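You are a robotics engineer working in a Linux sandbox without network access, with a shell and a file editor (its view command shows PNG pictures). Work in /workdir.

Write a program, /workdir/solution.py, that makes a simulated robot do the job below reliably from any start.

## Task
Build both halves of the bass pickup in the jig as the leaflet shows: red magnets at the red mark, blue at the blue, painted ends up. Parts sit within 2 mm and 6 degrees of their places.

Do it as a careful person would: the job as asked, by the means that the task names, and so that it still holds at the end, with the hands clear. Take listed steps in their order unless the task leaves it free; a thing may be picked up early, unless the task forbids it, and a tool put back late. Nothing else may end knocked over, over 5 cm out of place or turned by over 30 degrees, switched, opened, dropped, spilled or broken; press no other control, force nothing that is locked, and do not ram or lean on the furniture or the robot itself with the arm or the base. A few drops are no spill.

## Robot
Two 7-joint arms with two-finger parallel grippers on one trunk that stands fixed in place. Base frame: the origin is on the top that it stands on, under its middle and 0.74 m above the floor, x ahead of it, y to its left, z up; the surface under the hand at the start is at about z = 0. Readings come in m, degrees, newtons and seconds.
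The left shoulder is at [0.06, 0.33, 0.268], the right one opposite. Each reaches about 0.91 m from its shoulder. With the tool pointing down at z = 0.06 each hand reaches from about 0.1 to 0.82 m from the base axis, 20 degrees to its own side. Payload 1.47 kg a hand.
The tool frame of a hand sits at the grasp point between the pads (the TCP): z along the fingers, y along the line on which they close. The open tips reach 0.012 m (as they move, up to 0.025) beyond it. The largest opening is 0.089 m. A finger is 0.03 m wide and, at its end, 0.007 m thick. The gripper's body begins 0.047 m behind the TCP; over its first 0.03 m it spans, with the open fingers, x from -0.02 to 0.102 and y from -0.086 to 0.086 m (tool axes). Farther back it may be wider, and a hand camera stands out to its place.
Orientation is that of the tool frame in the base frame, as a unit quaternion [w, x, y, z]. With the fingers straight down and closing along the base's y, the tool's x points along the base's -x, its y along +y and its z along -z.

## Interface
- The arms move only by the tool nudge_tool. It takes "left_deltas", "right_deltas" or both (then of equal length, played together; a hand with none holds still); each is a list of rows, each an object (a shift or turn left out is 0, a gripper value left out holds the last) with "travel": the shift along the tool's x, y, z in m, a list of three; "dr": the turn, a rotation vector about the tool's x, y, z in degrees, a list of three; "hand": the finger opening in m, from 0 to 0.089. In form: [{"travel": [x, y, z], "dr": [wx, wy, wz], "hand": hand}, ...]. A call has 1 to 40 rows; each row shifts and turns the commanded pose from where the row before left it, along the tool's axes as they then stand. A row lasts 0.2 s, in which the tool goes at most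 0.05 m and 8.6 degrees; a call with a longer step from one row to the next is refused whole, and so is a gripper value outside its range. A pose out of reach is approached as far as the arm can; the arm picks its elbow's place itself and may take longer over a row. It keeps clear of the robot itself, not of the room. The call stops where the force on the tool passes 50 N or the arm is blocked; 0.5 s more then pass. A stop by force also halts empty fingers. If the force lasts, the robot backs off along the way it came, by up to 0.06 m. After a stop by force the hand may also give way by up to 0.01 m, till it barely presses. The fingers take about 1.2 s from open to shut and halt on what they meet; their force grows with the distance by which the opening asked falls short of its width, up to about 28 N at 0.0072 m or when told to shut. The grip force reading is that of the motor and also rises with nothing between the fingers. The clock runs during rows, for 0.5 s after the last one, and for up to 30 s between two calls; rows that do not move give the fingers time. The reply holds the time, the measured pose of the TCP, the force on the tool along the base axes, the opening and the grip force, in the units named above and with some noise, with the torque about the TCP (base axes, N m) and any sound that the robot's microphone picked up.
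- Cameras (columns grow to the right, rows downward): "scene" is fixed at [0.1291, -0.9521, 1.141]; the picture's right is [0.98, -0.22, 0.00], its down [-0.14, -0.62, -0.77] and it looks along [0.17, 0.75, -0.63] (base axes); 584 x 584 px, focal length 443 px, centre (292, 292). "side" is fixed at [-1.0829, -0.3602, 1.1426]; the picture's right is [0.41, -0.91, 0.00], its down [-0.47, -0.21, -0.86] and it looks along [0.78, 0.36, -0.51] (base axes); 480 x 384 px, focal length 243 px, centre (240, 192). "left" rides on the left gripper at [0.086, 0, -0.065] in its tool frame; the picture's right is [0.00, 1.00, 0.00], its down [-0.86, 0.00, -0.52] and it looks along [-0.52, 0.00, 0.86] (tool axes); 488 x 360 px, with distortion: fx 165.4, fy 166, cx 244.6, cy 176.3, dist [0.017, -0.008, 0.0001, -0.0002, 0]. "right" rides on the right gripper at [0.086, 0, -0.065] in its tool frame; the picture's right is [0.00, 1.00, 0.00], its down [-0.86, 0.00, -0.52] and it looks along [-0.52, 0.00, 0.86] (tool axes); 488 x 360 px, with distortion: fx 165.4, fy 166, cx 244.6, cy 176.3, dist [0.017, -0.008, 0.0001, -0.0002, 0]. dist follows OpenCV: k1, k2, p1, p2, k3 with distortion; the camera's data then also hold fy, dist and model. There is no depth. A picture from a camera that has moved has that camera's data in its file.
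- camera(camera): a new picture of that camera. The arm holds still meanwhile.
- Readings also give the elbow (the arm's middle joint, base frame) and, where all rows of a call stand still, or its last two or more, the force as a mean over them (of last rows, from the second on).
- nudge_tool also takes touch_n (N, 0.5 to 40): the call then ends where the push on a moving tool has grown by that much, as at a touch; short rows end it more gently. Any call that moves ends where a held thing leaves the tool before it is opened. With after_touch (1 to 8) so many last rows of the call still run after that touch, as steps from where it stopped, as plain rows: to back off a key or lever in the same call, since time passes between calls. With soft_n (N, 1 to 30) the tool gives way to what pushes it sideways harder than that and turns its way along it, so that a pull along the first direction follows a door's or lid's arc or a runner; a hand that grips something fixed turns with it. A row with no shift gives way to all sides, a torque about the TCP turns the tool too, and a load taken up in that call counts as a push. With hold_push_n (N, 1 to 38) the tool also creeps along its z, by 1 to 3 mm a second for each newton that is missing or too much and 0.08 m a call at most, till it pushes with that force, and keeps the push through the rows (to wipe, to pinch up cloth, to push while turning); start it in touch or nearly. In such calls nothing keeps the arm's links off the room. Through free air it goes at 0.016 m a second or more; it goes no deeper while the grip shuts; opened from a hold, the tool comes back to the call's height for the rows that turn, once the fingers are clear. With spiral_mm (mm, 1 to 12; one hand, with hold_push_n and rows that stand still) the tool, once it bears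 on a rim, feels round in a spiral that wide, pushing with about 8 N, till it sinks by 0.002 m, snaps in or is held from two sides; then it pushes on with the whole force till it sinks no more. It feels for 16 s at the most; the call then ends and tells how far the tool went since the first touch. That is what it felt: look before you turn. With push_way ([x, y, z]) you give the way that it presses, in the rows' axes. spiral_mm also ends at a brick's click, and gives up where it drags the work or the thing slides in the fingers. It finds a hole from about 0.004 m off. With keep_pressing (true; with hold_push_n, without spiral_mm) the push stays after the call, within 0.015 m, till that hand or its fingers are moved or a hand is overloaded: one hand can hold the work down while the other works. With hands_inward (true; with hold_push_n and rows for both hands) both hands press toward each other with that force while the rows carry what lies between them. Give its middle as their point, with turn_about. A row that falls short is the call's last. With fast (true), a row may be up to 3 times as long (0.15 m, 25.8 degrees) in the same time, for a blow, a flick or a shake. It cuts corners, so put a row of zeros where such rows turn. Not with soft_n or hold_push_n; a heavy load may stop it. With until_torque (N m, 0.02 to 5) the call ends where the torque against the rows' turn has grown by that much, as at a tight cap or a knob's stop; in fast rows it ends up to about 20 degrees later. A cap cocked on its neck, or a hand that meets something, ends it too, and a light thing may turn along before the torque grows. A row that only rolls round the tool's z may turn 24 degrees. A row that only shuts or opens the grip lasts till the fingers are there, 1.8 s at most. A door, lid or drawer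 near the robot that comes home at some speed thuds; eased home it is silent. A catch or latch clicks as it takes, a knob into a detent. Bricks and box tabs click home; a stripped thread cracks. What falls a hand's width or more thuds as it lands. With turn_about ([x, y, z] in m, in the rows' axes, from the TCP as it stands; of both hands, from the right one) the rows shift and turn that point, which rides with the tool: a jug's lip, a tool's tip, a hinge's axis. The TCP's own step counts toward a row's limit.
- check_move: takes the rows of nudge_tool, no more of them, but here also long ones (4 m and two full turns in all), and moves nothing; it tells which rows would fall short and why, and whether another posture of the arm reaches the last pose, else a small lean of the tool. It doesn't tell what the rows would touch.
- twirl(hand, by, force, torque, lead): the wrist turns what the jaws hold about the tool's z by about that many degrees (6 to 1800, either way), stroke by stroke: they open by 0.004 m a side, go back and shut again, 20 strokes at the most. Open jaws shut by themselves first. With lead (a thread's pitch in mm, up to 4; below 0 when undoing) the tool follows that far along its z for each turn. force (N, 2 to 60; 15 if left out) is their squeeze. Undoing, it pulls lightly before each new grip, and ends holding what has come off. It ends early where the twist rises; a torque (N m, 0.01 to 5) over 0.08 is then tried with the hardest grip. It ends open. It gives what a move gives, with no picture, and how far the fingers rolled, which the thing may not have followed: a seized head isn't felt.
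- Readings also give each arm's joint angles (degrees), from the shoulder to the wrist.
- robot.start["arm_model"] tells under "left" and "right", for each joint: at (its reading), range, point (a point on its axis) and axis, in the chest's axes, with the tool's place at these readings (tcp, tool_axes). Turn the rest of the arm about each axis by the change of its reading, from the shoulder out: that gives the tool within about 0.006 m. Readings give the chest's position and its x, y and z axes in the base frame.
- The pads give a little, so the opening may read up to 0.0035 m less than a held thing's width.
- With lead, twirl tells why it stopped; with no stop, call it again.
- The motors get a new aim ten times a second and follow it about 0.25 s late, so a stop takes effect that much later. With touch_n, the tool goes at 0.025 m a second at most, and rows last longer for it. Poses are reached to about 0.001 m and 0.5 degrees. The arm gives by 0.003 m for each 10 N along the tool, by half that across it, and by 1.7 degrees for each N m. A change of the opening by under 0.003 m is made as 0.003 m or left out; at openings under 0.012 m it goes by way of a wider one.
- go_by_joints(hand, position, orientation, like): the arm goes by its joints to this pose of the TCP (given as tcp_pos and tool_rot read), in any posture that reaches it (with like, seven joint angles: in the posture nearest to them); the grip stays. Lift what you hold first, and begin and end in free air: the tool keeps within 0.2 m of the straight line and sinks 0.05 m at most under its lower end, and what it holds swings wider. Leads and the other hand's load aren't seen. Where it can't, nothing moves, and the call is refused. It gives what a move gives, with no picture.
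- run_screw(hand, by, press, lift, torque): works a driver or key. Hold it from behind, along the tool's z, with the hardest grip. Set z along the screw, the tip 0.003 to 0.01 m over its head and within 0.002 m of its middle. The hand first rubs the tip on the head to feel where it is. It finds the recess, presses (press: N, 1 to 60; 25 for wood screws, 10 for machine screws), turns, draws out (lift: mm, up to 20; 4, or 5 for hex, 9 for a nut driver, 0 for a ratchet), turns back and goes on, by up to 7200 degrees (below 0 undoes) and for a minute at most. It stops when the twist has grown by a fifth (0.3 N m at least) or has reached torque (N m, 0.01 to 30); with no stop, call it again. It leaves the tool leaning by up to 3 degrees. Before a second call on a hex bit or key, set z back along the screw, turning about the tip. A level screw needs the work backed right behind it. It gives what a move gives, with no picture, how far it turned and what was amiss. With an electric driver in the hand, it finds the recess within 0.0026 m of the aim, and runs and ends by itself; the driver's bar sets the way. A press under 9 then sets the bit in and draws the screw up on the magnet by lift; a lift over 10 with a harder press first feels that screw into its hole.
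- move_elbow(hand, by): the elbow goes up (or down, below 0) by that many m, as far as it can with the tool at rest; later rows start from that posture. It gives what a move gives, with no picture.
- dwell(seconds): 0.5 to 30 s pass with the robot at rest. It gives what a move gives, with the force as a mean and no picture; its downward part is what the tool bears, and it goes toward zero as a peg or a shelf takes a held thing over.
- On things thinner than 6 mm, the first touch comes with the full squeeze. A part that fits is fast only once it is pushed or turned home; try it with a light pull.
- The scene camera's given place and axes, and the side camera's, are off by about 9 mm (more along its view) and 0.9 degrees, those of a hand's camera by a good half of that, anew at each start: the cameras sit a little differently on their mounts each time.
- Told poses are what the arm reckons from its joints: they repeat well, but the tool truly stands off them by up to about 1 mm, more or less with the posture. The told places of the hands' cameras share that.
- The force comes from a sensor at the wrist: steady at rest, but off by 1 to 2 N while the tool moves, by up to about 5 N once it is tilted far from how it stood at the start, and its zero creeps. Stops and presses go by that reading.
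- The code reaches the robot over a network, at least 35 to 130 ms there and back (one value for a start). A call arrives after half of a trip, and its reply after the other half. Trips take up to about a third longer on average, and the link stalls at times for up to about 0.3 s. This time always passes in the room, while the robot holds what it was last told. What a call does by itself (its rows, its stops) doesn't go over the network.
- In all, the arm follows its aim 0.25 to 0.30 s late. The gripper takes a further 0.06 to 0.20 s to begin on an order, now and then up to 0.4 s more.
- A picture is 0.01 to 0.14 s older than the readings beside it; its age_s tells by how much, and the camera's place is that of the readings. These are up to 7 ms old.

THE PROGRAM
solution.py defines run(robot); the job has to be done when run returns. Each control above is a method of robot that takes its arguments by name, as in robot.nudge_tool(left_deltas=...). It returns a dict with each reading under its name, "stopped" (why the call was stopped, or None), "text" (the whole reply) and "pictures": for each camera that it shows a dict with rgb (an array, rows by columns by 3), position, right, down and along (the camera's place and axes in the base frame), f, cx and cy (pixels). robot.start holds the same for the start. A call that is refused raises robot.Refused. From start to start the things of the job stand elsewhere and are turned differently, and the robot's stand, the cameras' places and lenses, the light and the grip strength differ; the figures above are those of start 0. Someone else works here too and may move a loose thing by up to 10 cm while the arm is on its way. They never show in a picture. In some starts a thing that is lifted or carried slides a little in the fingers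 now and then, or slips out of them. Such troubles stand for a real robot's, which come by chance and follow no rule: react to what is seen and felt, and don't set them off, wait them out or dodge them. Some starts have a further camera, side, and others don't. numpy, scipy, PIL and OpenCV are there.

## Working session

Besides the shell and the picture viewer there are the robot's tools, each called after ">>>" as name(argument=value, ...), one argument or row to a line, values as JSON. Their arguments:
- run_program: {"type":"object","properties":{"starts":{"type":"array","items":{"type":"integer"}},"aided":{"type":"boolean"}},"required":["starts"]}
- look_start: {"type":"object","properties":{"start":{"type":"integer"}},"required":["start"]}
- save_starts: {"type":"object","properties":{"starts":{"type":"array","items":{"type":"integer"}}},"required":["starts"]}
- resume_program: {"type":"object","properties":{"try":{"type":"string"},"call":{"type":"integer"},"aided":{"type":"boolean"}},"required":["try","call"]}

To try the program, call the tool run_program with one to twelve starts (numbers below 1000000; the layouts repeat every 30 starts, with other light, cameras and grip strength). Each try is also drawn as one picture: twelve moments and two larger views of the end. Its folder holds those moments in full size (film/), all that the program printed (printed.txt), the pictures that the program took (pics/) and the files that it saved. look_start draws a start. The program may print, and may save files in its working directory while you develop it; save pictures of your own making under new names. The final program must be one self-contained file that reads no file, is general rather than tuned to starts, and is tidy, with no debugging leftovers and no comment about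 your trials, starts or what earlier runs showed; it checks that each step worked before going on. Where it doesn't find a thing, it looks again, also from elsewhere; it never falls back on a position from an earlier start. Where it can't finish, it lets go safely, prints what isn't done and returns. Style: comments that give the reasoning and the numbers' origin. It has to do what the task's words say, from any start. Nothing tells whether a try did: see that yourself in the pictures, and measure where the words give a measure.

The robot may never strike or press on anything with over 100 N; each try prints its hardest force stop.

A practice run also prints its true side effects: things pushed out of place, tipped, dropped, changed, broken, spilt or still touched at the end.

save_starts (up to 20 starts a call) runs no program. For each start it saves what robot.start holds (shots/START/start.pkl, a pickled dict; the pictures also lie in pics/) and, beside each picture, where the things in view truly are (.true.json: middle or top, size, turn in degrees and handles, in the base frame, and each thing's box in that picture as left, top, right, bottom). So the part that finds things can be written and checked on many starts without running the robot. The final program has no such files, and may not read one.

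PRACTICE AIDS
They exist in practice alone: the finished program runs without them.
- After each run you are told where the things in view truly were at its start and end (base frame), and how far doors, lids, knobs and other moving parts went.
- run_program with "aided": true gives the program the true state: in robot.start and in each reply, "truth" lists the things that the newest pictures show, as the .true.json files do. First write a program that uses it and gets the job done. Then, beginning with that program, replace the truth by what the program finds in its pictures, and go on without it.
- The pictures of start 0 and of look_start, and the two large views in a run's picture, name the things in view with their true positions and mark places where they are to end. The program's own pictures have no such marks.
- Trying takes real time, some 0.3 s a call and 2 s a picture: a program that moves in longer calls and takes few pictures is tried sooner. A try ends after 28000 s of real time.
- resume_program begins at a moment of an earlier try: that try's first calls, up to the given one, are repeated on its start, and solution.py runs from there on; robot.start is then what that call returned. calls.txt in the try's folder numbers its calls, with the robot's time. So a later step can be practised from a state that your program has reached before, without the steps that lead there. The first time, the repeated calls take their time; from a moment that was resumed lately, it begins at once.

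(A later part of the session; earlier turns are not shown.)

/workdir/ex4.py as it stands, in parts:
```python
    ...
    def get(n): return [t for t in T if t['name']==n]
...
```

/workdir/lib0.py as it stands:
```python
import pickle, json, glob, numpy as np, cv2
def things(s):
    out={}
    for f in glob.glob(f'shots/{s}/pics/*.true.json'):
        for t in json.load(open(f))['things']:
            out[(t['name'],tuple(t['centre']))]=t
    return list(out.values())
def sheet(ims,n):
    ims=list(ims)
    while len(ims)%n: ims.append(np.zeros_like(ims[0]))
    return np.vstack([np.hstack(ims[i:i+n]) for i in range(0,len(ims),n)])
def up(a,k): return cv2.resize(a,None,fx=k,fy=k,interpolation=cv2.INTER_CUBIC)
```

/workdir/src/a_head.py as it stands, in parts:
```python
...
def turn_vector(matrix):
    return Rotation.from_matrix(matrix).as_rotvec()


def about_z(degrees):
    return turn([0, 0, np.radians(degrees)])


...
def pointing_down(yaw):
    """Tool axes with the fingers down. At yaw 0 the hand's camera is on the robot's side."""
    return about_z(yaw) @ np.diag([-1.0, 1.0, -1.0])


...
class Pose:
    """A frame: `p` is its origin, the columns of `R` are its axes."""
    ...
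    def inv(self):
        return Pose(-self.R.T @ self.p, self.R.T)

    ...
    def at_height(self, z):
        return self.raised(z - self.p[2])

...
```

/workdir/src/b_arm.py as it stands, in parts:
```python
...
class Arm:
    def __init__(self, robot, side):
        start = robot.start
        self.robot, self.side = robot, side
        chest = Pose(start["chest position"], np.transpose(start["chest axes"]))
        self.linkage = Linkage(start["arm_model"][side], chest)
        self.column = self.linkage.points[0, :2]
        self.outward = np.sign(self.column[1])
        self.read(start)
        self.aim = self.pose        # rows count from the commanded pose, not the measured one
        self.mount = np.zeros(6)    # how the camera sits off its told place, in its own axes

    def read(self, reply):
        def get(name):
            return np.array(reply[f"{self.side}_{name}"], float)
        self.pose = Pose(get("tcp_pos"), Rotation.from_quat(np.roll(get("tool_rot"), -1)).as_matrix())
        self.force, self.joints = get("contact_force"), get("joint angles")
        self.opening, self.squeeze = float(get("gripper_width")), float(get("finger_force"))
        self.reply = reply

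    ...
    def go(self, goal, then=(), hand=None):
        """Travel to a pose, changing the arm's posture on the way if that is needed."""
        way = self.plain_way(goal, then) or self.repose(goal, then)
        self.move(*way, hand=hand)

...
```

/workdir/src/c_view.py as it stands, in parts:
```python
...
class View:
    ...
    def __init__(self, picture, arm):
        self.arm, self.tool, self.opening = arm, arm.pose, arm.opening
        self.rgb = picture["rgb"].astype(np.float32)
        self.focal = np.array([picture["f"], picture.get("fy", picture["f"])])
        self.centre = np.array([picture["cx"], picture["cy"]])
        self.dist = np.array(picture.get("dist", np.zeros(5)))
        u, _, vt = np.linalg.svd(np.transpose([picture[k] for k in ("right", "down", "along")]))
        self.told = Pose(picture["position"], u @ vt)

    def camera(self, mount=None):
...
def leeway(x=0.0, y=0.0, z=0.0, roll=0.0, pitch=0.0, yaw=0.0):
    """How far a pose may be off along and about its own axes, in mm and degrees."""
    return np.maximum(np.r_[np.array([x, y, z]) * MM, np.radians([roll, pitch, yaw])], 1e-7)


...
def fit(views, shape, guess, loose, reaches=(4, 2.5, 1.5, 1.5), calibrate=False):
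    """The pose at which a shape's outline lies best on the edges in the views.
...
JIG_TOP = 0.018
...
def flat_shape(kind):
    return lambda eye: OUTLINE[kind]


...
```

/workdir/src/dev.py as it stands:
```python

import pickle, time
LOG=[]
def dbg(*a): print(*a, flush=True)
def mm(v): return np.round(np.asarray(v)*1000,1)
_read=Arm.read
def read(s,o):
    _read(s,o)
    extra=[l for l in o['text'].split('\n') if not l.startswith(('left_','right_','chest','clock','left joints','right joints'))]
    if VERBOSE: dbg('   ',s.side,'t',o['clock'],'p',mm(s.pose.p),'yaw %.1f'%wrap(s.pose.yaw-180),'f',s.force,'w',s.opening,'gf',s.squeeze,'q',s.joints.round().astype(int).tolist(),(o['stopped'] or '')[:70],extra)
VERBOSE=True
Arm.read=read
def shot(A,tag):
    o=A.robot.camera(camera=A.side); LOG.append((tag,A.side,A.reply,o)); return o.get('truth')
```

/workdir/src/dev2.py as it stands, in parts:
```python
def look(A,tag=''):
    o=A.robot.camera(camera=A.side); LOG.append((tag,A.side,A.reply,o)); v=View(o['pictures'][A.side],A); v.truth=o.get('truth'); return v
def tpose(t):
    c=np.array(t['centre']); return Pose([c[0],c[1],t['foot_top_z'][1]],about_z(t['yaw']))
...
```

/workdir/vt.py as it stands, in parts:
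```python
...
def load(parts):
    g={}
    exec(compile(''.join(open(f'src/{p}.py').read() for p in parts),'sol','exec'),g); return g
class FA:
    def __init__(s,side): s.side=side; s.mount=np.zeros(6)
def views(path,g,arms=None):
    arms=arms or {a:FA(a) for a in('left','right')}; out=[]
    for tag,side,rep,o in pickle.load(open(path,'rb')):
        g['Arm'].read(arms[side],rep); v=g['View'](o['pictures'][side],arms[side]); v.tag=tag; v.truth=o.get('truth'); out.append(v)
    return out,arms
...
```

```bash
cd /workdir; cut -c1-150 runs/010_start1/printed.txt | grep -v '^     T' | head -150
```

```text
jig [221.5 -93.3  18. ] yaw -35.78 tilt 0.00 match 0.97 seen 0.97
mount [-3.  -2.1  4.7] [-0.24 -0.12  0.03]
seen [209.  179.1  18.1] yaw -86.85 tilt 0.11 match 0.97 seen 1.00
    left t 20.1 p [209.4 179.7  53.7] yaw 92.8 f [ 0.1 -0.5  0. ] w 0.04 gf 0.0 q [59, -35, -22, 179, -21, 36, -29]  []
    left t 22.4 p [209.  179.4  38.2] yaw 92.8 f [-0.1 -0.3 -0.3] w 0.04 gf 0.0 q [59, -29, -22, 180, -22, 30, -29]  []
    left t 23.8 p [208.7 179.4  38.3] yaw 93.2 f [-1.4 -0.5  0.2] w 0.026 gf 27.9 q [59, -29, -22, 180, -21, 30, -29]  []
held0 [ 0.3 -0.4 20.2] yaw 0.09 tilt 0.29 match -1.00 seen -1.00
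    left t 24.7 p [208.9 179.2  68.5] yaw 92.9 f [-0.2 -0.1 -0.6] w 0.026 gf 27.4 q [59, -40, -20, 179, -20, 41, -29]  []
held1 [-0.9  0.6 20.7] yaw -0.19 tilt 1.18 match -1.00 seen -1.00
jig [222.3 -92.4  18. ] yaw -35.77 tilt 0.00 match 1.00 seen 0.29
held2 [-1.2  1.  20.3] yaw -0.36 tilt 1.38 match -1.00 seen -1.00
goal [201.2 -51.8  40.3] yaw 143.89 tilt 1.38 match -1.00 seen -1.00
   settle err [ 0.9 -0.5 -0.1] [ 0.04  0.11 -0.  ]
   settle err [-0.2  0.6 -0.2] [ 0.04  0.11 -0.  ]
   settle err [-0.2 -0.4  0.4] [ 0.04  0.11 -0.  ]
OFF (0, 0) hit True rel [ 0.   0.1 -2.8] f [-0.8 -0.2  0. ] w 0.026
   settle err [ 0.7  0.1 -0. ] [ 0.04  0.11 -0.  ]
   settle err [-0.2 -0.5  0.5] [ 0.04  0.11 -0.  ]
   settle err [-0.2  0.1 -1. ] [ 0.04  0.11 -0.  ]
OFF (0.5, 0) hit True rel [ 0.2 -0.2 -2.9] f [-0.6 -0.3 -0.2] w 0.026
   settle err [ 0.3 -0.3  0.2] [ 0.04  0.11 -0.11]
   settle err [0.4 0.  0.6] [ 0.    0.   -0.11]
   settle err [-0.5 -0.2 -0.8] [0.04 0.11 0.36]
OFF (1, 0) hit True rel [ 0.8  0.  -2.7] f [-0.4 -0.4 -0.3] w 0.026
   settle err [0.2 0.2 0.1] [0.04 0.11 0.36]
   settle err [ 0.1  0.2 -0. ] [ 0.04  0.11 -0.11]
   settle err [ 0.4 -0.3  0.4] [ 0.  0. -0.]
OFF (1.5, 0) hit True rel [ 1.4 -0.5 -4. ] f [-1.5 -0.5  0. ] w 0.026
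   settle err [ 0.1  0.6 -0.2] [ 0.04  0.11 -0.11]
   settle err [ 0.2 -0.4 -0.3] [0.04 0.11 0.36]
   settle err [ 0.6 -0.7  0.4] [ 0.04  0.11 -0.11]
OFF (-0.5, 0) hit True rel [ 0.1  0.3 -2.8] f [ 0.  -0.5 -0.6] w 0.026
   settle err [ 0.4  0.1 -0.1] [ 0.04  0.11 -0.11]
   settle err [ 0.5  0.  -0.3] [0.04 0.11 0.36]
   settle err [-0.3 -0.1  0.4] [ 0.22 -0.43 -0.11]
OFF (-1, 0) hit True rel [-0.7  0.3 -4.8] f [ 0.3 -0.7  0. ] w 0.026
   settle err [ 0.4 -0.1 -0.2] [ 0.04  0.11 -0.11]
   settle err [ 0.5 -0.2  0.2] [0.04 0.11 0.36]
   settle err [-0.1 -0.2 -0.5] [ 0.14  0.07 -0.11]
OFF (-1.5, 0) hit True rel [-1.9  0.2 -4.9] f [-0.5 -0.1 -0.3] w 0.026
   settle err [ 0.5 -0.6 -0.1] [ 0.14  0.07 -0.11]
   settle err [0.4 0.3 0.2] [0.04 0.11 0.36]
   settle err [-0.4 -0.1  0.2] [-0.07  0.14 -0.11]
OFF (0, 0.5) hit True rel [ 0.1  0.7 -2.9] f [-0.2 -0.2 -0.7] w 0.026
   settle err [ 0.8 -0.3  0.3] [-0.11  0.04 -0.11]
   settle err [0.3 0.2 0.2] [0.04 0.11 0.36]
   settle err [-0.7 -0.4 -0.2] [-0.07  0.14 -0.11]
OFF (0, 1) hit True rel [ 0.1  0.7 -3.7] f [-0.2 -0.6 -0.5] w 0.026
   settle err [ 0.4 -0.2 -0.1] [-0.07  0.14 -0.11]
   settle err [ 0.3  0.  -0. ] [0.04 0.11 0.25]
   settle err [ 0.  0. -0.] [ 0.15 -0.29 -0.11]
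OFF (0, 1.5) hit True rel [ 0.3  0.8 -2.7] f [-0.3 -1.  -0.6] w 0.026
   settle err [ 0.4 -0.1  0.4] [0.04 0.11 0.25]
   settle err [ 0.6 -0.3 -0.9] [ 0.18  0.18 -0.11]
   settle err [-0.6  0.   0.9] [-0.25 -0.4  -0.11]
OFF (0, -0.5) hit True rel [-0.3  0.1 -2.9] f [ 0.4 -0.2 -0.4] w 0.026
   settle err [ 0.3 -0.4  0.1] [0.22 0.29 0.25]
   settle err [ 0.2  0.4 -0.3] [-0.11 -0.33 -0.22]
   settle err [0.3 0.1 0.2] [-0.18  0.18  0.25]
OFF (0, -1) hit True rel [ 0.2 -1.4 -4.9] f [-0.2  0.1 -0.6] w 0.026
   settle err [ 0.7 -0.3 -0.6] [0.29 0.15 0.25]
   settle err [0.6 0.4 0.5] [-0.22  0.07 -0.22]
   settle err [-0.1  0.1  0.4] [-0.03 -0.47  0.25]
OFF (0, -1.5) hit True rel [-0.6 -1.6 -4.9] f [-0.  -0.2 -0.6] w 0.026
   settle err [ 1.4  0.1 -0.1] [0.18 0.18 0.25]
   settle err [-0.5 -0.6  0.6] [-0.18  0.18 -0.22]
   settle err [ 0.3  0.6 -0.5] [-0.14 -0.44  0.25]
OFF (0, 0) hit True rel [ 0.1  0.  -3.1] f [-0.1  0.1 -0.2] w 0.026
final [202.1 -51.   20.9] yaw 143.97 tilt 0.19 match 0.98 seen 1.00
seen [209.   89.8  18.2] yaw -91.90 tilt 0.18 match 0.97 seen 1.00
    left t 122.6 p [208.7  89.9  52.9] yaw 87.9 f [-0.2 -0.3 -0.2] w 0.04 gf 0.1 q [70, -15, -14, 166, -7, 29, -29]  []
    left t 124.9 p [208.4  90.1  37.4] yaw 87.9 f [ 0.2 -0.6 -0.4] w 0.04 gf 0.2 q [71, -11, -14, 167, -6, 24, -30]  []
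    left t 126.3 p [208.4  90.   37.5] yaw 87.9 f [ 0.2 -0.7 -0.1] w 0.026 gf 28.1 q [71, -11, -14, 167, -6, 24, -30]  []
held0 [ 0.1 -0.7 19.3] yaw -0.21 tilt 0.27 match -1.00 seen -1.00
    left t 127.1 p [208.6  90.3  67.5] yaw 87.9 f [ 0.4 -0.3 -0.2] w 0.026 gf 28.1 q [70, -19, -13, 166, -7, 33, -29]  []
held1 [-0.1  0.2 20.1] yaw -0.33 tilt 1.43 match -1.00 seen -1.00
jig [221.8 -93.1  18. ] yaw -36.05 tilt 0.00 match 0.99 seen 0.75
held2 [-0.7  0.4 19.7] yaw -0.37 tilt 1.97 match -1.00 seen -1.00
goal [ 240.5 -135.    39.7] yaw 143.61 tilt 1.97 match -1.00 seen -1.00
   settle err [ 1.1 -0.7 -0.3] [-0.14 -0.07 -0.14]
   settle err [0.  0.5 0.4] [0.4  0.11 0.44]
   settle err [ 0.5 -0.2 -0. ] [-0.14 -0.07 -0.14]
OFF (0, 0) hit True rel [-0.1 -0.3 -3.5] f [-0.  -0.2 -0.5] w 0.026
final [ 240.9 -134.1   21. ] yaw 143.94 tilt 0.26 match 0.98 seen 1.00
seen [271.9 153.9  23.7] yaw -89.42 tilt 0.10 match 1.00 seen 1.00
    left t 145.8 p [271.  154.7  50.8] yaw 90.3 f [-0.1 -0.2 -0.2] w 0.0397 gf 0.0 q [57, -17, -20, 168, -12, 28, -42]  []
    left t 148.1 p [271.6 153.8  35.9] yaw 90.3 f [-0.2 -0.6 -0.4] w 0.0397 gf 0.1 q [58, -13, -21, 168, -11, 24, -42]  []
    left t 149.5 p [271.5 153.8  36. ] yaw 90.3 f [-0.4 -0.3 -0.2] w 0.026 gf 28.3 q [58, -13, -21, 168, -11, 24, -43]  []
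held0 [-0.2 -0.4 12.3] yaw -0.26 tilt 0.26 match -1.00 seen -1.00
    left t 150.3 p [271.1 154.5  66. ] yaw 90.3 f [-0.1 -0.2 -0.6] w 0.026 gf 28.2 q [58, -21, -22, 168, -14, 33, -40]  []
held1 [-0.5  0.1 12. ] yaw -0.07 tilt 0.40 match -1.00 seen -1.00
jig [221.8 -92.2  18. ] yaw -35.90 tilt 0.00 match 1.00 seen 0.37
held2 [-1.   0.9 12. ] yaw -0.25 tilt 0.30 match -1.00 seen -1.00
goal [200.9 -51.1  48. ] yaw 143.86 tilt 0.30 match -1.00 seen -1.00
   settle err [1.2 0.2 0.8] [ 0.07  0.22 -0.14]
   settle err [ 0.1 -0.2 -0.2] [ 0.26 -0.32  0.33]
   settle err [-0.3  0.3 -0.3] [-0.33  0.11 -0.14]
OFF (0, 0) hit True rel [-0.5 -0.1  0.3] f [-0.4 -0.1 -0.1] w 0.026
   settle err [ 0.7 -0.3 -0.4] [ 0.18  0.18 -0.14]
   settle err [0.5 0.7 0. ] [-0.33  0.11  0.33]
   settle err [-0.3 -0.4  0.1] [ 0.26 -0.32 -0.03]
OFF (0.5, 0) hit True rel [-0.1  0.4  0.2] f [-0.1 -0.  -0.5] w 0.026
   settle err [0.7 0.2 0.2] [ 0.22  0.29 -0.03]
   settle err [-0.  -0.  -0.2] [-0.14 -0.44 -0.03]
OFF (1, 0) hit True rel [ 1.2  0.  -3. ] f [-0.2 -0.2 -0.6] w 0.026
   settle err [ 1.1  0.4 -0.2] [ 0.18  0.18 -0.03]
   settle err [-0.2  0.2  0.4] [ 0.18  0.18 -0.03]
   settle err [-0.2 -0.6 -0.2] [-0.25 -0.4  -0.03]
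OFF (1.5, 0) hit True rel [ 1.8  0.4 -2.7] f [-0.1 -0.6  0.1] w 0.026
   settle err [ 1.4  0.1 -0.3] [ 0.07  0.22 -0.03]
   settle err [ 0.1 -0.3  0.5] [ 0.07  0.22 -0.03]
   settle err [-0.  -0.2 -0.3] [ 0.15 -0.29 -0.03]
OFF (-0.5, 0) hit False rel [-0.6 -0.1  0.3] f [-0.1 -0.1 -1.2] w 0.026
   settle err [ 1.4 -0.3 -0.4] [-0.07  0.14 -0.03]
   settle err [0.2 0.4 0.4] [-0.07  0.14 -0.03]
   settle err [ 0.1 -0.7 -0.8] [ 0.11 -0.4   0.47]
OFF (-1, 0) hit True rel [-0.7  0.1  0.4] f [-0.1 -0.3  0.1] w 0.026
   settle err [ 1.4 -0.3  0.1] [-0.07  0.14 -0.03]
   settle err [ 0.2  0.  -0.6] [-0.07  0.14 -0.03]
   settle err [-0.1 -0.3  0. ] [ 0.   -0.36 -0.03]
OFF (-1.5, 0) hit True rel [-1.1  0.3 -1.9] f [ 0.3 -0.7  0.2] w 0.026
   settle err [ 1.5 -0.4 -0.5] [ 0.04  0.11 -0.03]
   settle err [0.2 0.2 0.4] [ 0.04  0.11 -0.03]
   settle err [ 0.4 -0.1  0.6] [ 0.04 -0.25  0.47]
OFF (0, 0.5) hit True rel [-0.5  0.1  0.3] f [-0.1 -0.2 -0.3] w 0.026
   settle err [ 2.  -0.3  0.2] [-0.18  0.18  0.33]
   settle err [-0.7  0.2 -0.7] [ 0.54 -0.18 -0.14]
   settle err [0.2 0.  0.1] [-0.47  0.03 -0.14]
OFF (0, 1) hit True rel [-0.1  0.6  0.2] f [-0.7 -1.1 -0.2] w 0.026
   settle err [ 1.5 -0.7  0.2] [ 0.07  0.22 -0.14]
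   settle err [ 0.1  0.4 -0.1] [ 0.11 -0.4   0.33]
   settle err [-0.5 -0.1 -0.2] [ 0.04  0.11 -0.03]
OFF (0, 1.5) hit True rel [ 0.2  0.7 -1.9] f [-0.7 -1.6 -0.7] w 0.026
   settle err [ 1.4 -0.2 -0.4] [-0.07  0.14 -0.03]
   settle err [ 0.2 -0.   0.4] [ 0.04 -0.25 -0.03]
   settle err [-0.1 -0.  -0.3] [0.07 0.22 0.47]
OFF (0, -0.5) hit True rel [-0.2  0.1 -1.2] f [-0.1  0.2  1. ] w 0.026
   settle err [ 1.5 -0.4 -0.8] [0.07 0.22 0.47]
   settle err [0.2 0.1 0.6] [ 0.04 -0.25 -0.25]
   settle err [ 0.2 -0.2 -0.1] [-0.04  0.25 -0.25]
OFF (0, -1) hit True rel [-0.  -0.1 -1.2] f [-0.5  0.5  1. ] w 0.026
   settle err [ 1.7 -0.6 -1. ] [-0.18  0.18  0.22]
   settle err [-0.   0.2  0.7] [ 0.04 -0.25 -0.14]
   settle err [ 0.2 -0.  -0.7] [-0.07  0.14  0.33]
OFF (0, -1.5) hit True rel [-0.  -1.5 -2.9] f [ 0.1 -0.6 -0.5] w 0.026
   settle err [ 1.6 -0.5  0.2] [-0.04  0.25  0.33]
   settle err [-0.1  0.1 -0.1] [ 0.04 -0.25 -0.14]
   settle err [-0.  -0.2  0.1] [ 0.04 -0.25 -0.14]
OFF (0, 0) hit False rel [-0.1 -0.1  0.2] f [-0.4 -0.1 -1.2] w 0.026
final [202.5 -51.6  35.6] yaw 144.18 tilt 0.30 match 0.90 seen 1.00
```

```bash
cd /workdir; cat > t1.py <<'E'
from vt import *
G=load(['a_head','b_arm','c_view'])
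V,arms=views('runs/010_start1/log.pkl',G)
LOG=pickle.load(open('runs/010_start1/log.pkl','rb'))
for v,l in zip(V,LOG):
    m=v.tool.inv()@v.told
    p=l[3]['pictures']['left']
    print(v.tag,m.p*1000,np.degrees(G['turn_vector'](m.R)).round(2),p.get('age_s'),p['position'],p['right'])
print(LOG[0][3].keys(), LOG[0][3]['text']); print(LOG[0][2]['text'])
E
python t1.py
```

```text
cal [ 85.899  -0.542 -64.901] [-24.36 -24.47  87.56] 0.021 [ 0.164 -0.094  0.165] [0.002 1.    0.001]
cal [ 86.284  -0.456 -64.7  ] [-24.39 -24.4   87.66] 0.019 [ 0.231 -0.149  0.125] [-0.985 -0.172  0.   ]
cal [ 86.594   0.444 -65.1  ] [-24.39 -24.38  87.73] 0.037 [ 0.274 -0.074  0.145] [ 0.34  -0.94  -0.001]
plate_hover [ 86.642  -0.473 -65.342] [-24.19 -24.46  87.68] 0.023 [0.214 0.094 0.128] [-0.999 -0.046  0.005]
plate_held [ 86.402   0.197 -64.7  ] [-24.25 -24.47  87.71] 0.043 [0.213 0.093 0.133] [-0.999 -0.048 -0.002]
plate_over [ 85.532   0.479 -65.04 ] [-24.42 -24.55  87.6 ] 0.02 [ 0.131 -0.002  0.115] [0.59  0.807 0.013]
plate_in [ 85.557   0.17  -65.052] [-24.5  -24.5   87.66] 0.028 [ 0.133 -0.001  0.109] [ 0.594  0.804 -0.002]
plate_done [ 85.565   0.128 -64.983] [-24.45 -24.48  87.68] 0.041 [ 0.133 -0.     0.139] [ 0.595  0.804 -0.005]
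plate_hover [ 86.448  -0.16  -65.017] [-24.28 -24.44  87.75] 0.02 [0.206 0.005 0.127] [-0.999  0.037  0.003]
plate_held [ 86.74   -0.405 -64.997] [-24.34 -24.43  87.65] 0.019 [0.206 0.004 0.133] [-0.999  0.038  0.002]
plate_over [ 85.695  -0.516 -65.525] [-24.5  -24.39  87.59] 0.017 [ 0.17  -0.086  0.116] [0.593 0.805 0.02 ]
plate_in [ 85.89   -0.035 -64.684] [-24.5  -24.52  87.65] 0.019 [ 0.171 -0.084  0.108] [0.593 0.805 0.002]
plate_done [ 85.493  -0.239 -64.985] [-24.5  -24.53  87.65] 0.016 [ 0.171 -0.083  0.139] [0.593 0.805 0.001]
coil_hover [ 86.384  -0.222 -64.956] [-24.28 -24.42  87.63] 0.022 [0.271 0.068 0.126] [-1.     0.003 -0.001]
coil_held [ 86.482  -0.604 -65.132] [-24.35 -24.41  87.59] 0.022 [0.272 0.068 0.132] [-1.    -0.005 -0.002]
coil_over [ 85.846   0.148 -64.736] [-24.46 -24.45  87.57] 0.032 [ 0.132 -0.001  0.121] [ 0.589  0.808 -0.007]
coil_in [ 85.852   0.116 -64.827] [-24.47 -24.48  87.63] 0.042 [ 0.132 -0.001  0.113] [ 0.589  0.808 -0.003]
coil_done [ 85.449   0.112 -65.091] [-24.36 -24.48  87.64] 0.038 [0.131 0.001 0.142] [ 0.589  0.808 -0.004]
coil_hover [ 86.033  -0.584 -64.858] [-24.42 -24.57  87.56] 0.029 [0.258 0.149 0.127] [-0.171  0.985 -0.001]
coil_held [ 85.736  -0.389 -65.029] [-24.36 -24.5   87.52] 0.023 [0.259 0.149 0.132] [-0.17   0.986 -0.002]
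coil_over [ 86.024   0.405 -64.746] [-24.46 -24.5   87.63] 0.027 [ 0.169 -0.083  0.122] [0.59  0.807 0.002]
coil_in [ 85.54   -0.214 -64.853] [-24.38 -24.47  87.61] 0.043 [ 0.172 -0.083  0.113] [ 0.597  0.802 -0.009]
coil_done [ 85.258  -0.161 -65.108] [-24.46 -24.43  87.64] 0.016 [ 0.172 -0.083  0.143] [ 0.597  0.802 -0.009]
dict_keys(['stopped', 'text', 'taken', 'truth', 'pictures']) taken
clock: 7.0
left_tcp_pos: [0.2498, -0.0932, 0.1003]
left_tool_rot: [0.0, 0.001, 1.0, 0.001]
left_contact_force: [-0.3, -0.7, -0.1]
left_wrist_torque: [0.11, -0.03, 0.02]
left_gripper_width: 0.0887
left_finger_force: 0.1
left_joint angles: [53.6, 9.8, 12.4, 128.1, -3.1, 42.5, -111.9]
left_elbow: [0.11, 0.2431, 0.548]
right_tcp_pos: [0.201, -0.6203, 0.2496]
right_tool_rot: [0.001, 0.5, 0.866, -0.001]
right_contact_force: [-0.2, 0.4, -0.2]
right_wrist_torque: [-0.06, -0.02, 0.0]
right_gripper_width: 0.0887
right_finger_force: 0.1
right_joint angles: [23.3, -75.5, -53.0, 135.5, -52.8, 103.2, -131.8]
right_elbow: [-0.1771, -0.478, 0.372]
left joints allow a turn about the tool's z of: [60.0, -290.0]
chest position: [-0.0, -0.0001, 0.2681]
chest axes: [[1.0, 0.0, 0.0], [0.0, 1.0, 0.0], [0.0, 0.0, 1.0]]
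```

```bash
cd /workdir; python - <<'E'
import re
s=open('src/c_view.py').read()
s=s.replace('''        self.told = Pose(picture["position"], u @ vt)
''','''        # The picture's own position is rounded to 1 mm; the tool's reading is ten times finer.
        self.told = Pose(self.tool(arm.eye), u @ vt)
''')
open('src/c_view.py','w').write(s)
s=open('src/b_arm.py').read()
s=s.replace('''        self.mount = np.zeros(6) ''','''        self.eye = self.pose.inv()(start["pictures"][side]["position"])
        self.mount = np.zeros(6) ''')
open('src/b_arm.py','w').write(s)
s=open('vt.py').read()
s=s.replace("s.mount=np.zeros(6)","s.mount=np.zeros(6); s.eye=np.array([.086,0,-.065])")
open('vt.py','w').write(s)
E
python - <<'E'
import pickle,numpy as np
from scipy.spatial.transform import Rotation as Ro
for s in range(0,30,3):
    st=pickle.load(open(f'shots/{s}/start.pkl','rb'))
    o=[]
    for a in('left','right'):
        R=Ro.from_quat(np.roll(st[a+'_tool_rot'],-1)).as_matrix(); p=st['pictures'][a]
        o+= [(R.T@(np.array(p['position'])-st[a+'_tcp_pos'])*1000).round(1),(R.T@np.array(p['along'])).round(3),p['f'],p['rgb'].shape]
    print(s,*o)
E
cat > t1.py <<'E'
from vt import *
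G=load(['a_head','b_arm','c_view']); globals().update(G)
V,arms=views('runs/010_start1/log.pkl',G)
def show(n,P): print(n,(P.p*1000).round(2),'yaw %.2f tilt %.2f'%(P.yaw,P.tilt),'match %.2f seen %.2f'%(getattr(P,'match',-1),getattr(P,'seen',-1)))
jig=fit(V[:3],flat_shape('jig'),Pose([.221,-.093,.018],about_z(-36)),leeway(10,10,0,0,0,3),(10,8,5,3,2,1.5,1.5),True); show('jig',jig); print(arms['left'].mount[:3]*1000,np.degrees(arms['left'].mount[3:]))
for v in V:
    if v.tag.split('_')[-1] in('cal','over','in','done'): show(v.tag,fit([v],flat_shape('jig'),jig,leeway(2,2,0,0,0,1)))
for v in V:
    if v.tag.split('_')[-1] in('held','over','in'):
        k=v.tag.split('_')[0]
        H=fit([v],flat_shape(k),v.tool@Pose([0,0,0.020 if k=='plate' else 0.012],np.diag([1,-1,-1.])),leeway(2,2,1,2,2,2))
        h=v.tool.inv()@H; h.match=H.match; h.seen=H.seen; show(v.tag,h); print('      ',np.degrees(turn_vector(h.R@np.diag([1,-1,-1.]))))
E
python t1.py
```

```text
0 [ 86.8   0.8 -64.8] [-0.517  0.001  0.856] 165.4 (360, 488, 3) [ 86.2  -0.5 -64.5] [-0.516  0.001  0.856] 165.4 (360, 488, 3)
3 [ 85.5  -0.1 -65. ] [-0.518  0.001  0.856] 165.4 (360, 488, 3) [ 86.7   0.1 -64.5] [-0.518  0.003  0.855] 165.4 (360, 488, 3)
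6 [ 86.8   0.5 -65.1] [-0.517 -0.001  0.856] 165.4 (360, 488, 3) [ 86.4   0.1 -64.8] [-0.517 -0.002  0.856] 165.4 (360, 488, 3)
9 [ 86.5  -0.4 -64.8] [-0.517 -0.001  0.856] 165.4 (360, 488, 3) [ 86.2   0.3 -64.3] [-0.517 -0.     0.856] 165.4 (360, 488, 3)
12 [ 86.2  -0.7 -65. ] [-0.518  0.003  0.855] 165.4 (360, 488, 3) [ 86.2   0.4 -64.7] [-0.518  0.002  0.855] 165.4 (360, 488, 3)
15 [ 85.7  -0.  -65.3] [-0.515 -0.001  0.857] 165.4 (360, 488, 3) [ 86.6   0.2 -64.2] [-0.517  0.001  0.856] 165.4 (360, 488, 3)
18 [ 87.    0.1 -64.8] [-0.518 -0.     0.855] 165.4 (360, 488, 3) [ 86.2  -0.3 -64.3] [-0.518  0.     0.856] 165.4 (360, 488, 3)
21 [ 86.9  -0.3 -65. ] [-0.516  0.002  0.856] 165.4 (360, 488, 3) [ 86.1   0.  -64.4] [-0.517  0.001  0.856] 165.4 (360, 488, 3)
24 [ 85.8   0.6 -64.9] [-0.517 -0.002  0.856] 165.4 (360, 488, 3) [ 86.5  -0.6 -64.5] [-0.517 -0.002  0.856] 165.4 (360, 488, 3)
27 [ 87.2  -0.4 -65.2] [-0.517 -0.     0.856] 165.4 (360, 488, 3) [ 86.1   0.4 -64.6] [-0.516 -0.001  0.856] 165.4 (360, 488, 3)
jig [221.16 -92.91  18.  ] yaw -35.85 tilt 0.00 match 1.00 seen 0.97
[-3.835 -2.141  4.679] [-0.186  0.065  0.106]
cal [221.06 -92.87  18.  ] yaw -35.84 tilt 0.00 match 1.00 seen 1.00
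cal [221.17 -92.86  18.  ] yaw -35.91 tilt 0.00 match 1.00 seen 0.92
cal [221.26 -92.98  18.  ] yaw -35.85 tilt 0.00 match 1.00 seen 1.00
plate_over [221.22 -92.73  18.  ] yaw -35.77 tilt 0.00 match 1.00 seen 0.28
plate_in [221.33 -92.46  18.  ] yaw -35.81 tilt 0.00 match 1.00 seen 0.24
plate_done [220.97 -92.42  18.  ] yaw -35.94 tilt 0.00 match 1.00 seen 0.64
plate_over [221.27 -92.7   18.  ] yaw -35.85 tilt 0.00 match 1.00 seen 0.74
plate_in [221.37 -93.15  18.  ] yaw -36.10 tilt 0.00 match 1.00 seen 0.71
plate_done [221.   -92.52  18.  ] yaw -35.94 tilt 0.00 match 1.00 seen 0.80
coil_over [221.24 -92.49  18.  ] yaw -35.96 tilt 0.00 match 1.00 seen 0.36
coil_in [221.44 -92.44  18.  ] yaw -35.73 tilt 0.00 match 1.00 seen 0.26
coil_done [220.69 -92.29  18.  ] yaw -35.94 tilt 0.00 match 1.00 seen 0.66
coil_over [221.05 -93.    18.  ] yaw -36.20 tilt 0.00 match 0.66 seen 0.81
coil_in [221.22 -92.88  18.  ] yaw -36.04 tilt 0.00 match 0.71 seen 0.73
coil_done [221.   -92.38  18.  ] yaw -35.99 tilt 0.00 match 0.77 seen 0.91
plate_held [-1.43 -0.13 20.73] yaw -0.18 tilt 1.00 match 0.98 seen 1.00
       [ 0.879  0.469 -0.179]
plate_over [-0.37  0.01 20.19] yaw -0.28 tilt 1.14 match 0.92 seen 1.00
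       [ 0.726 -0.885 -0.276]
plate_in [-0.71  0.07 20.07] yaw -0.32 tilt 1.17 match 0.97 seen 1.00
       [-0.196 -1.153 -0.321]
plate_held [-0.78  0.15 20.26] yaw -0.33 tilt 1.26 match 0.92 seen 1.00
       [ 1.072 -0.667 -0.321]
plate_over [-1.11  0.32 20.11] yaw -0.44 tilt 0.20 match 0.95 seen 1.00
       [ 0.189  0.078 -0.44 ]
plate_in [-0.92  0.05 19.54] yaw -0.29 tilt 3.35 match 0.88 seen 1.00
       [-0.449 -3.316 -0.306]
coil_held [-0.69  0.16 12.09] yaw -0.09 tilt 0.32 match 0.93 seen 1.00
       [-0.283 -0.158 -0.095]
coil_over [-1.02  0.28 12.11] yaw -0.24 tilt 0.40 match 0.95 seen 0.98
       [-0.275 -0.296 -0.243]
coil_in [-0.96  0.2  11.92] yaw -0.32 tilt 0.21 match 0.95 seen 1.00
       [-0.165 -0.137 -0.322]
coil_held [-0.47  0.21 12.23] yaw -0.42 tilt 0.12 match 0.90 seen 1.00
       [-0.071  0.093 -0.424]
coil_over [-0.96  0.19 12.54] yaw -0.22 tilt 0.20 match 0.99 seen 1.00
       [ 0.025 -0.201 -0.216]
coil_in [-0.6   0.12 12.37] yaw -0.27 tilt 0.37 match 0.98 seen 1.00
       [ 0.369  0.042 -0.273]
```

```bash
cd /workdir; python - <<'E'
from lib0 import *
for s in range(30):
    T=things(s); g=lambda n:[t for t in T if n in t['name']]
    j=g('jig')
    mg=g('pole magnet')
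    print(s,'jig',[(t['centre'][:2],t['yaw']) for t in j],'mag',len(mg),'lying',sum(t['tilt']>45 for t in mg),'table',sum(t['tilt']<45 and t['centre'][2]<.015 for t in mg),'tilted',[(t['name'][-5:],t['tilt']) for t in g('coil')+g('cover') if t['tilt']>2],'minx %.2f'%min(t['centre'][0] for t in T),'side' in pickle.load(open(f'shots/{s}/start.pkl','rb'))['pictures'])
E
cat > ex5.py <<'E'
def run(robot):
    global VERBOSE
    t0=time.time()
    VERBOSE=False
    L=Arm(robot,'left'); R=Arm(robot,'right')
    T=robot.start['truth']
    def get(n): return [t for t in T if t['name']==n]
    def park(A): A.go(Pose([0.2,0.62*A.outward,0.25],pointing_down(60*A.outward)))
    try:
        jig=tpose(get('pickup jig')[0]).at_height(JIG_TOP)
        park(R)
        for A,ys in((L,(0.0,0.15,0.3)),(R,(-0.45,-0.3,-0.15))):
            for y in ys:
                A.go(Pose([0.306,y,0.14],pointing_down(0))); look(A,'s0')
            for y in ys[::-1]:
                A.go(Pose([0.28,y,0.14],pointing_down(180))); look(A,'s180')
            vs=[]
            for y,z in zip((180,90*A.outward,0),(0.10,0.06,0.08)):
                Rt=pointing_down(y)
                try: A.go(Pose(np.r_[jig.p[:2],z]-Rt[:,0]*0.03,Rt)); vs.append(look(A,'cal'))
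                except Setback as e: dbg('SETBACK',e)
            if A is L: park(A)
    except Setback as e: dbg('SETBACK',e)
    pickle.dump(LOG,open('log.pkl','wb'))
    dbg('real',time.time()-t0)
E
cat src/a_head.py src/b_arm.py src/c_view.py src/dev.py src/dev2.py ex5.py > solution.py
```

```text
0 jig [([0.261, -0.251], 42.0)] mag 4 lying 0 table 3 tilted [('cover', 12)] minx 0.26 True
1 jig [([0.221, -0.093], -36.0)] mag 8 lying 1 table 2 tilted [] minx 0.19 True
2 jig [([0.26, -0.208], 21.0)] mag 8 lying 0 table 4 tilted [('cover', 11), ('cover', 20)] minx 0.25 True
3 jig [([0.31, -0.19], -90.0)] mag 8 lying 0 table 6 tilted [] minx 0.25 True
4 jig [([0.255, -0.036], -58.0)] mag 8 lying 2 table 2 tilted [] minx 0.24 True
5 jig [([0.245, -0.23], -138.0)] mag 8 lying 0 table 5 tilted [] minx 0.24 True
6 jig [([0.241, -0.106], -109.0)] mag 8 lying 1 table 3 tilted [] minx 0.19 True
7 jig [([0.244, -0.047], 79.0)] mag 7 lying 0 table 1 tilted [] minx 0.24 True
8 jig [([0.257, -0.1], 13.0)] mag 5 lying 0 table 3 tilted [] minx 0.20 True
9 jig [([0.288, -0.26], -172.0)] mag 1 lying 0 table 1 tilted [] minx 0.25 True
10 jig [([0.316, -0.032], 118.0)] mag 8 lying 0 table 1 tilted [('cover', 8)] minx 0.26 True
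11 jig [([0.239, -0.091], 73.0)] mag 8 lying 1 table 3 tilted [('cover', 12)] minx 0.19 True
12 jig [([0.205, -0.088], 145.0)] mag 7 lying 3 table 0 tilted [] minx 0.20 True
13 jig [([0.315, -0.064], -91.0)] mag 8 lying 0 table 2 tilted [] minx 0.26 True
14 jig [([0.31, -0.04], -90.0)] mag 8 lying 1 table 3 tilted [] minx 0.25 True
15 jig [([0.31, -0.04], -90.0)] mag 8 lying 1 table 2 tilted [('cover', 9)] minx 0.26 True
16 jig [([0.26, 0.01], -90.0)] mag 8 lying 2 table 4 tilted [] minx 0.19 True
17 jig [([0.215, -0.084], 141.0)] mag 8 lying 1 table 4 tilted [] minx 0.21 True
18 jig [([0.272, -0.05], 179.0)] mag 8 lying 0 table 1 tilted [] minx 0.20 True
19 jig [([0.274, -0.042], 93.0)] mag 8 lying 0 table 1 tilted [(' coil', 12), ('cover', 16)] minx 0.26 True
20 jig [([0.26, -0.19], -90.0)] mag 8 lying 1 table 1 tilted [(' coil', 25)] minx 0.21 True
21 jig [([0.262, -0.194], -6.0)] mag 8 lying 2 table 3 tilted [('cover', 9)] minx 0.19 True
22 jig [([0.308, -0.191], -176.0)] mag 8 lying 0 table 2 tilted [] minx 0.26 True
23 jig [([0.215, -0.183], -26.0)] mag 5 lying 1 table 0 tilted [] minx 0.21 True
24 jig [([0.337, -0.055], 101.0)] mag 8 lying 0 table 3 tilted [] minx 0.25 True
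25 jig [([0.26, -0.09], -90.0)] mag 6 lying 1 table 1 tilted [] minx 0.21 True
26 jig [([0.31, -0.04], -90.0)] mag 8 lying 2 table 3 tilted [] minx 0.25 True
27 jig [([0.302, -0.047], 32.0)] mag 8 lying 0 table 3 tilted [] minx 0.25 True
28 jig [([0.279, -0.057], 145.0)] mag 8 lying 1 table 1 tilted [('cover', 18)] minx 0.26 True
29 jig [([0.31, -0.19], -90.0)] mag 8 lying 0 table 2 tilted [] minx 0.25 True
```

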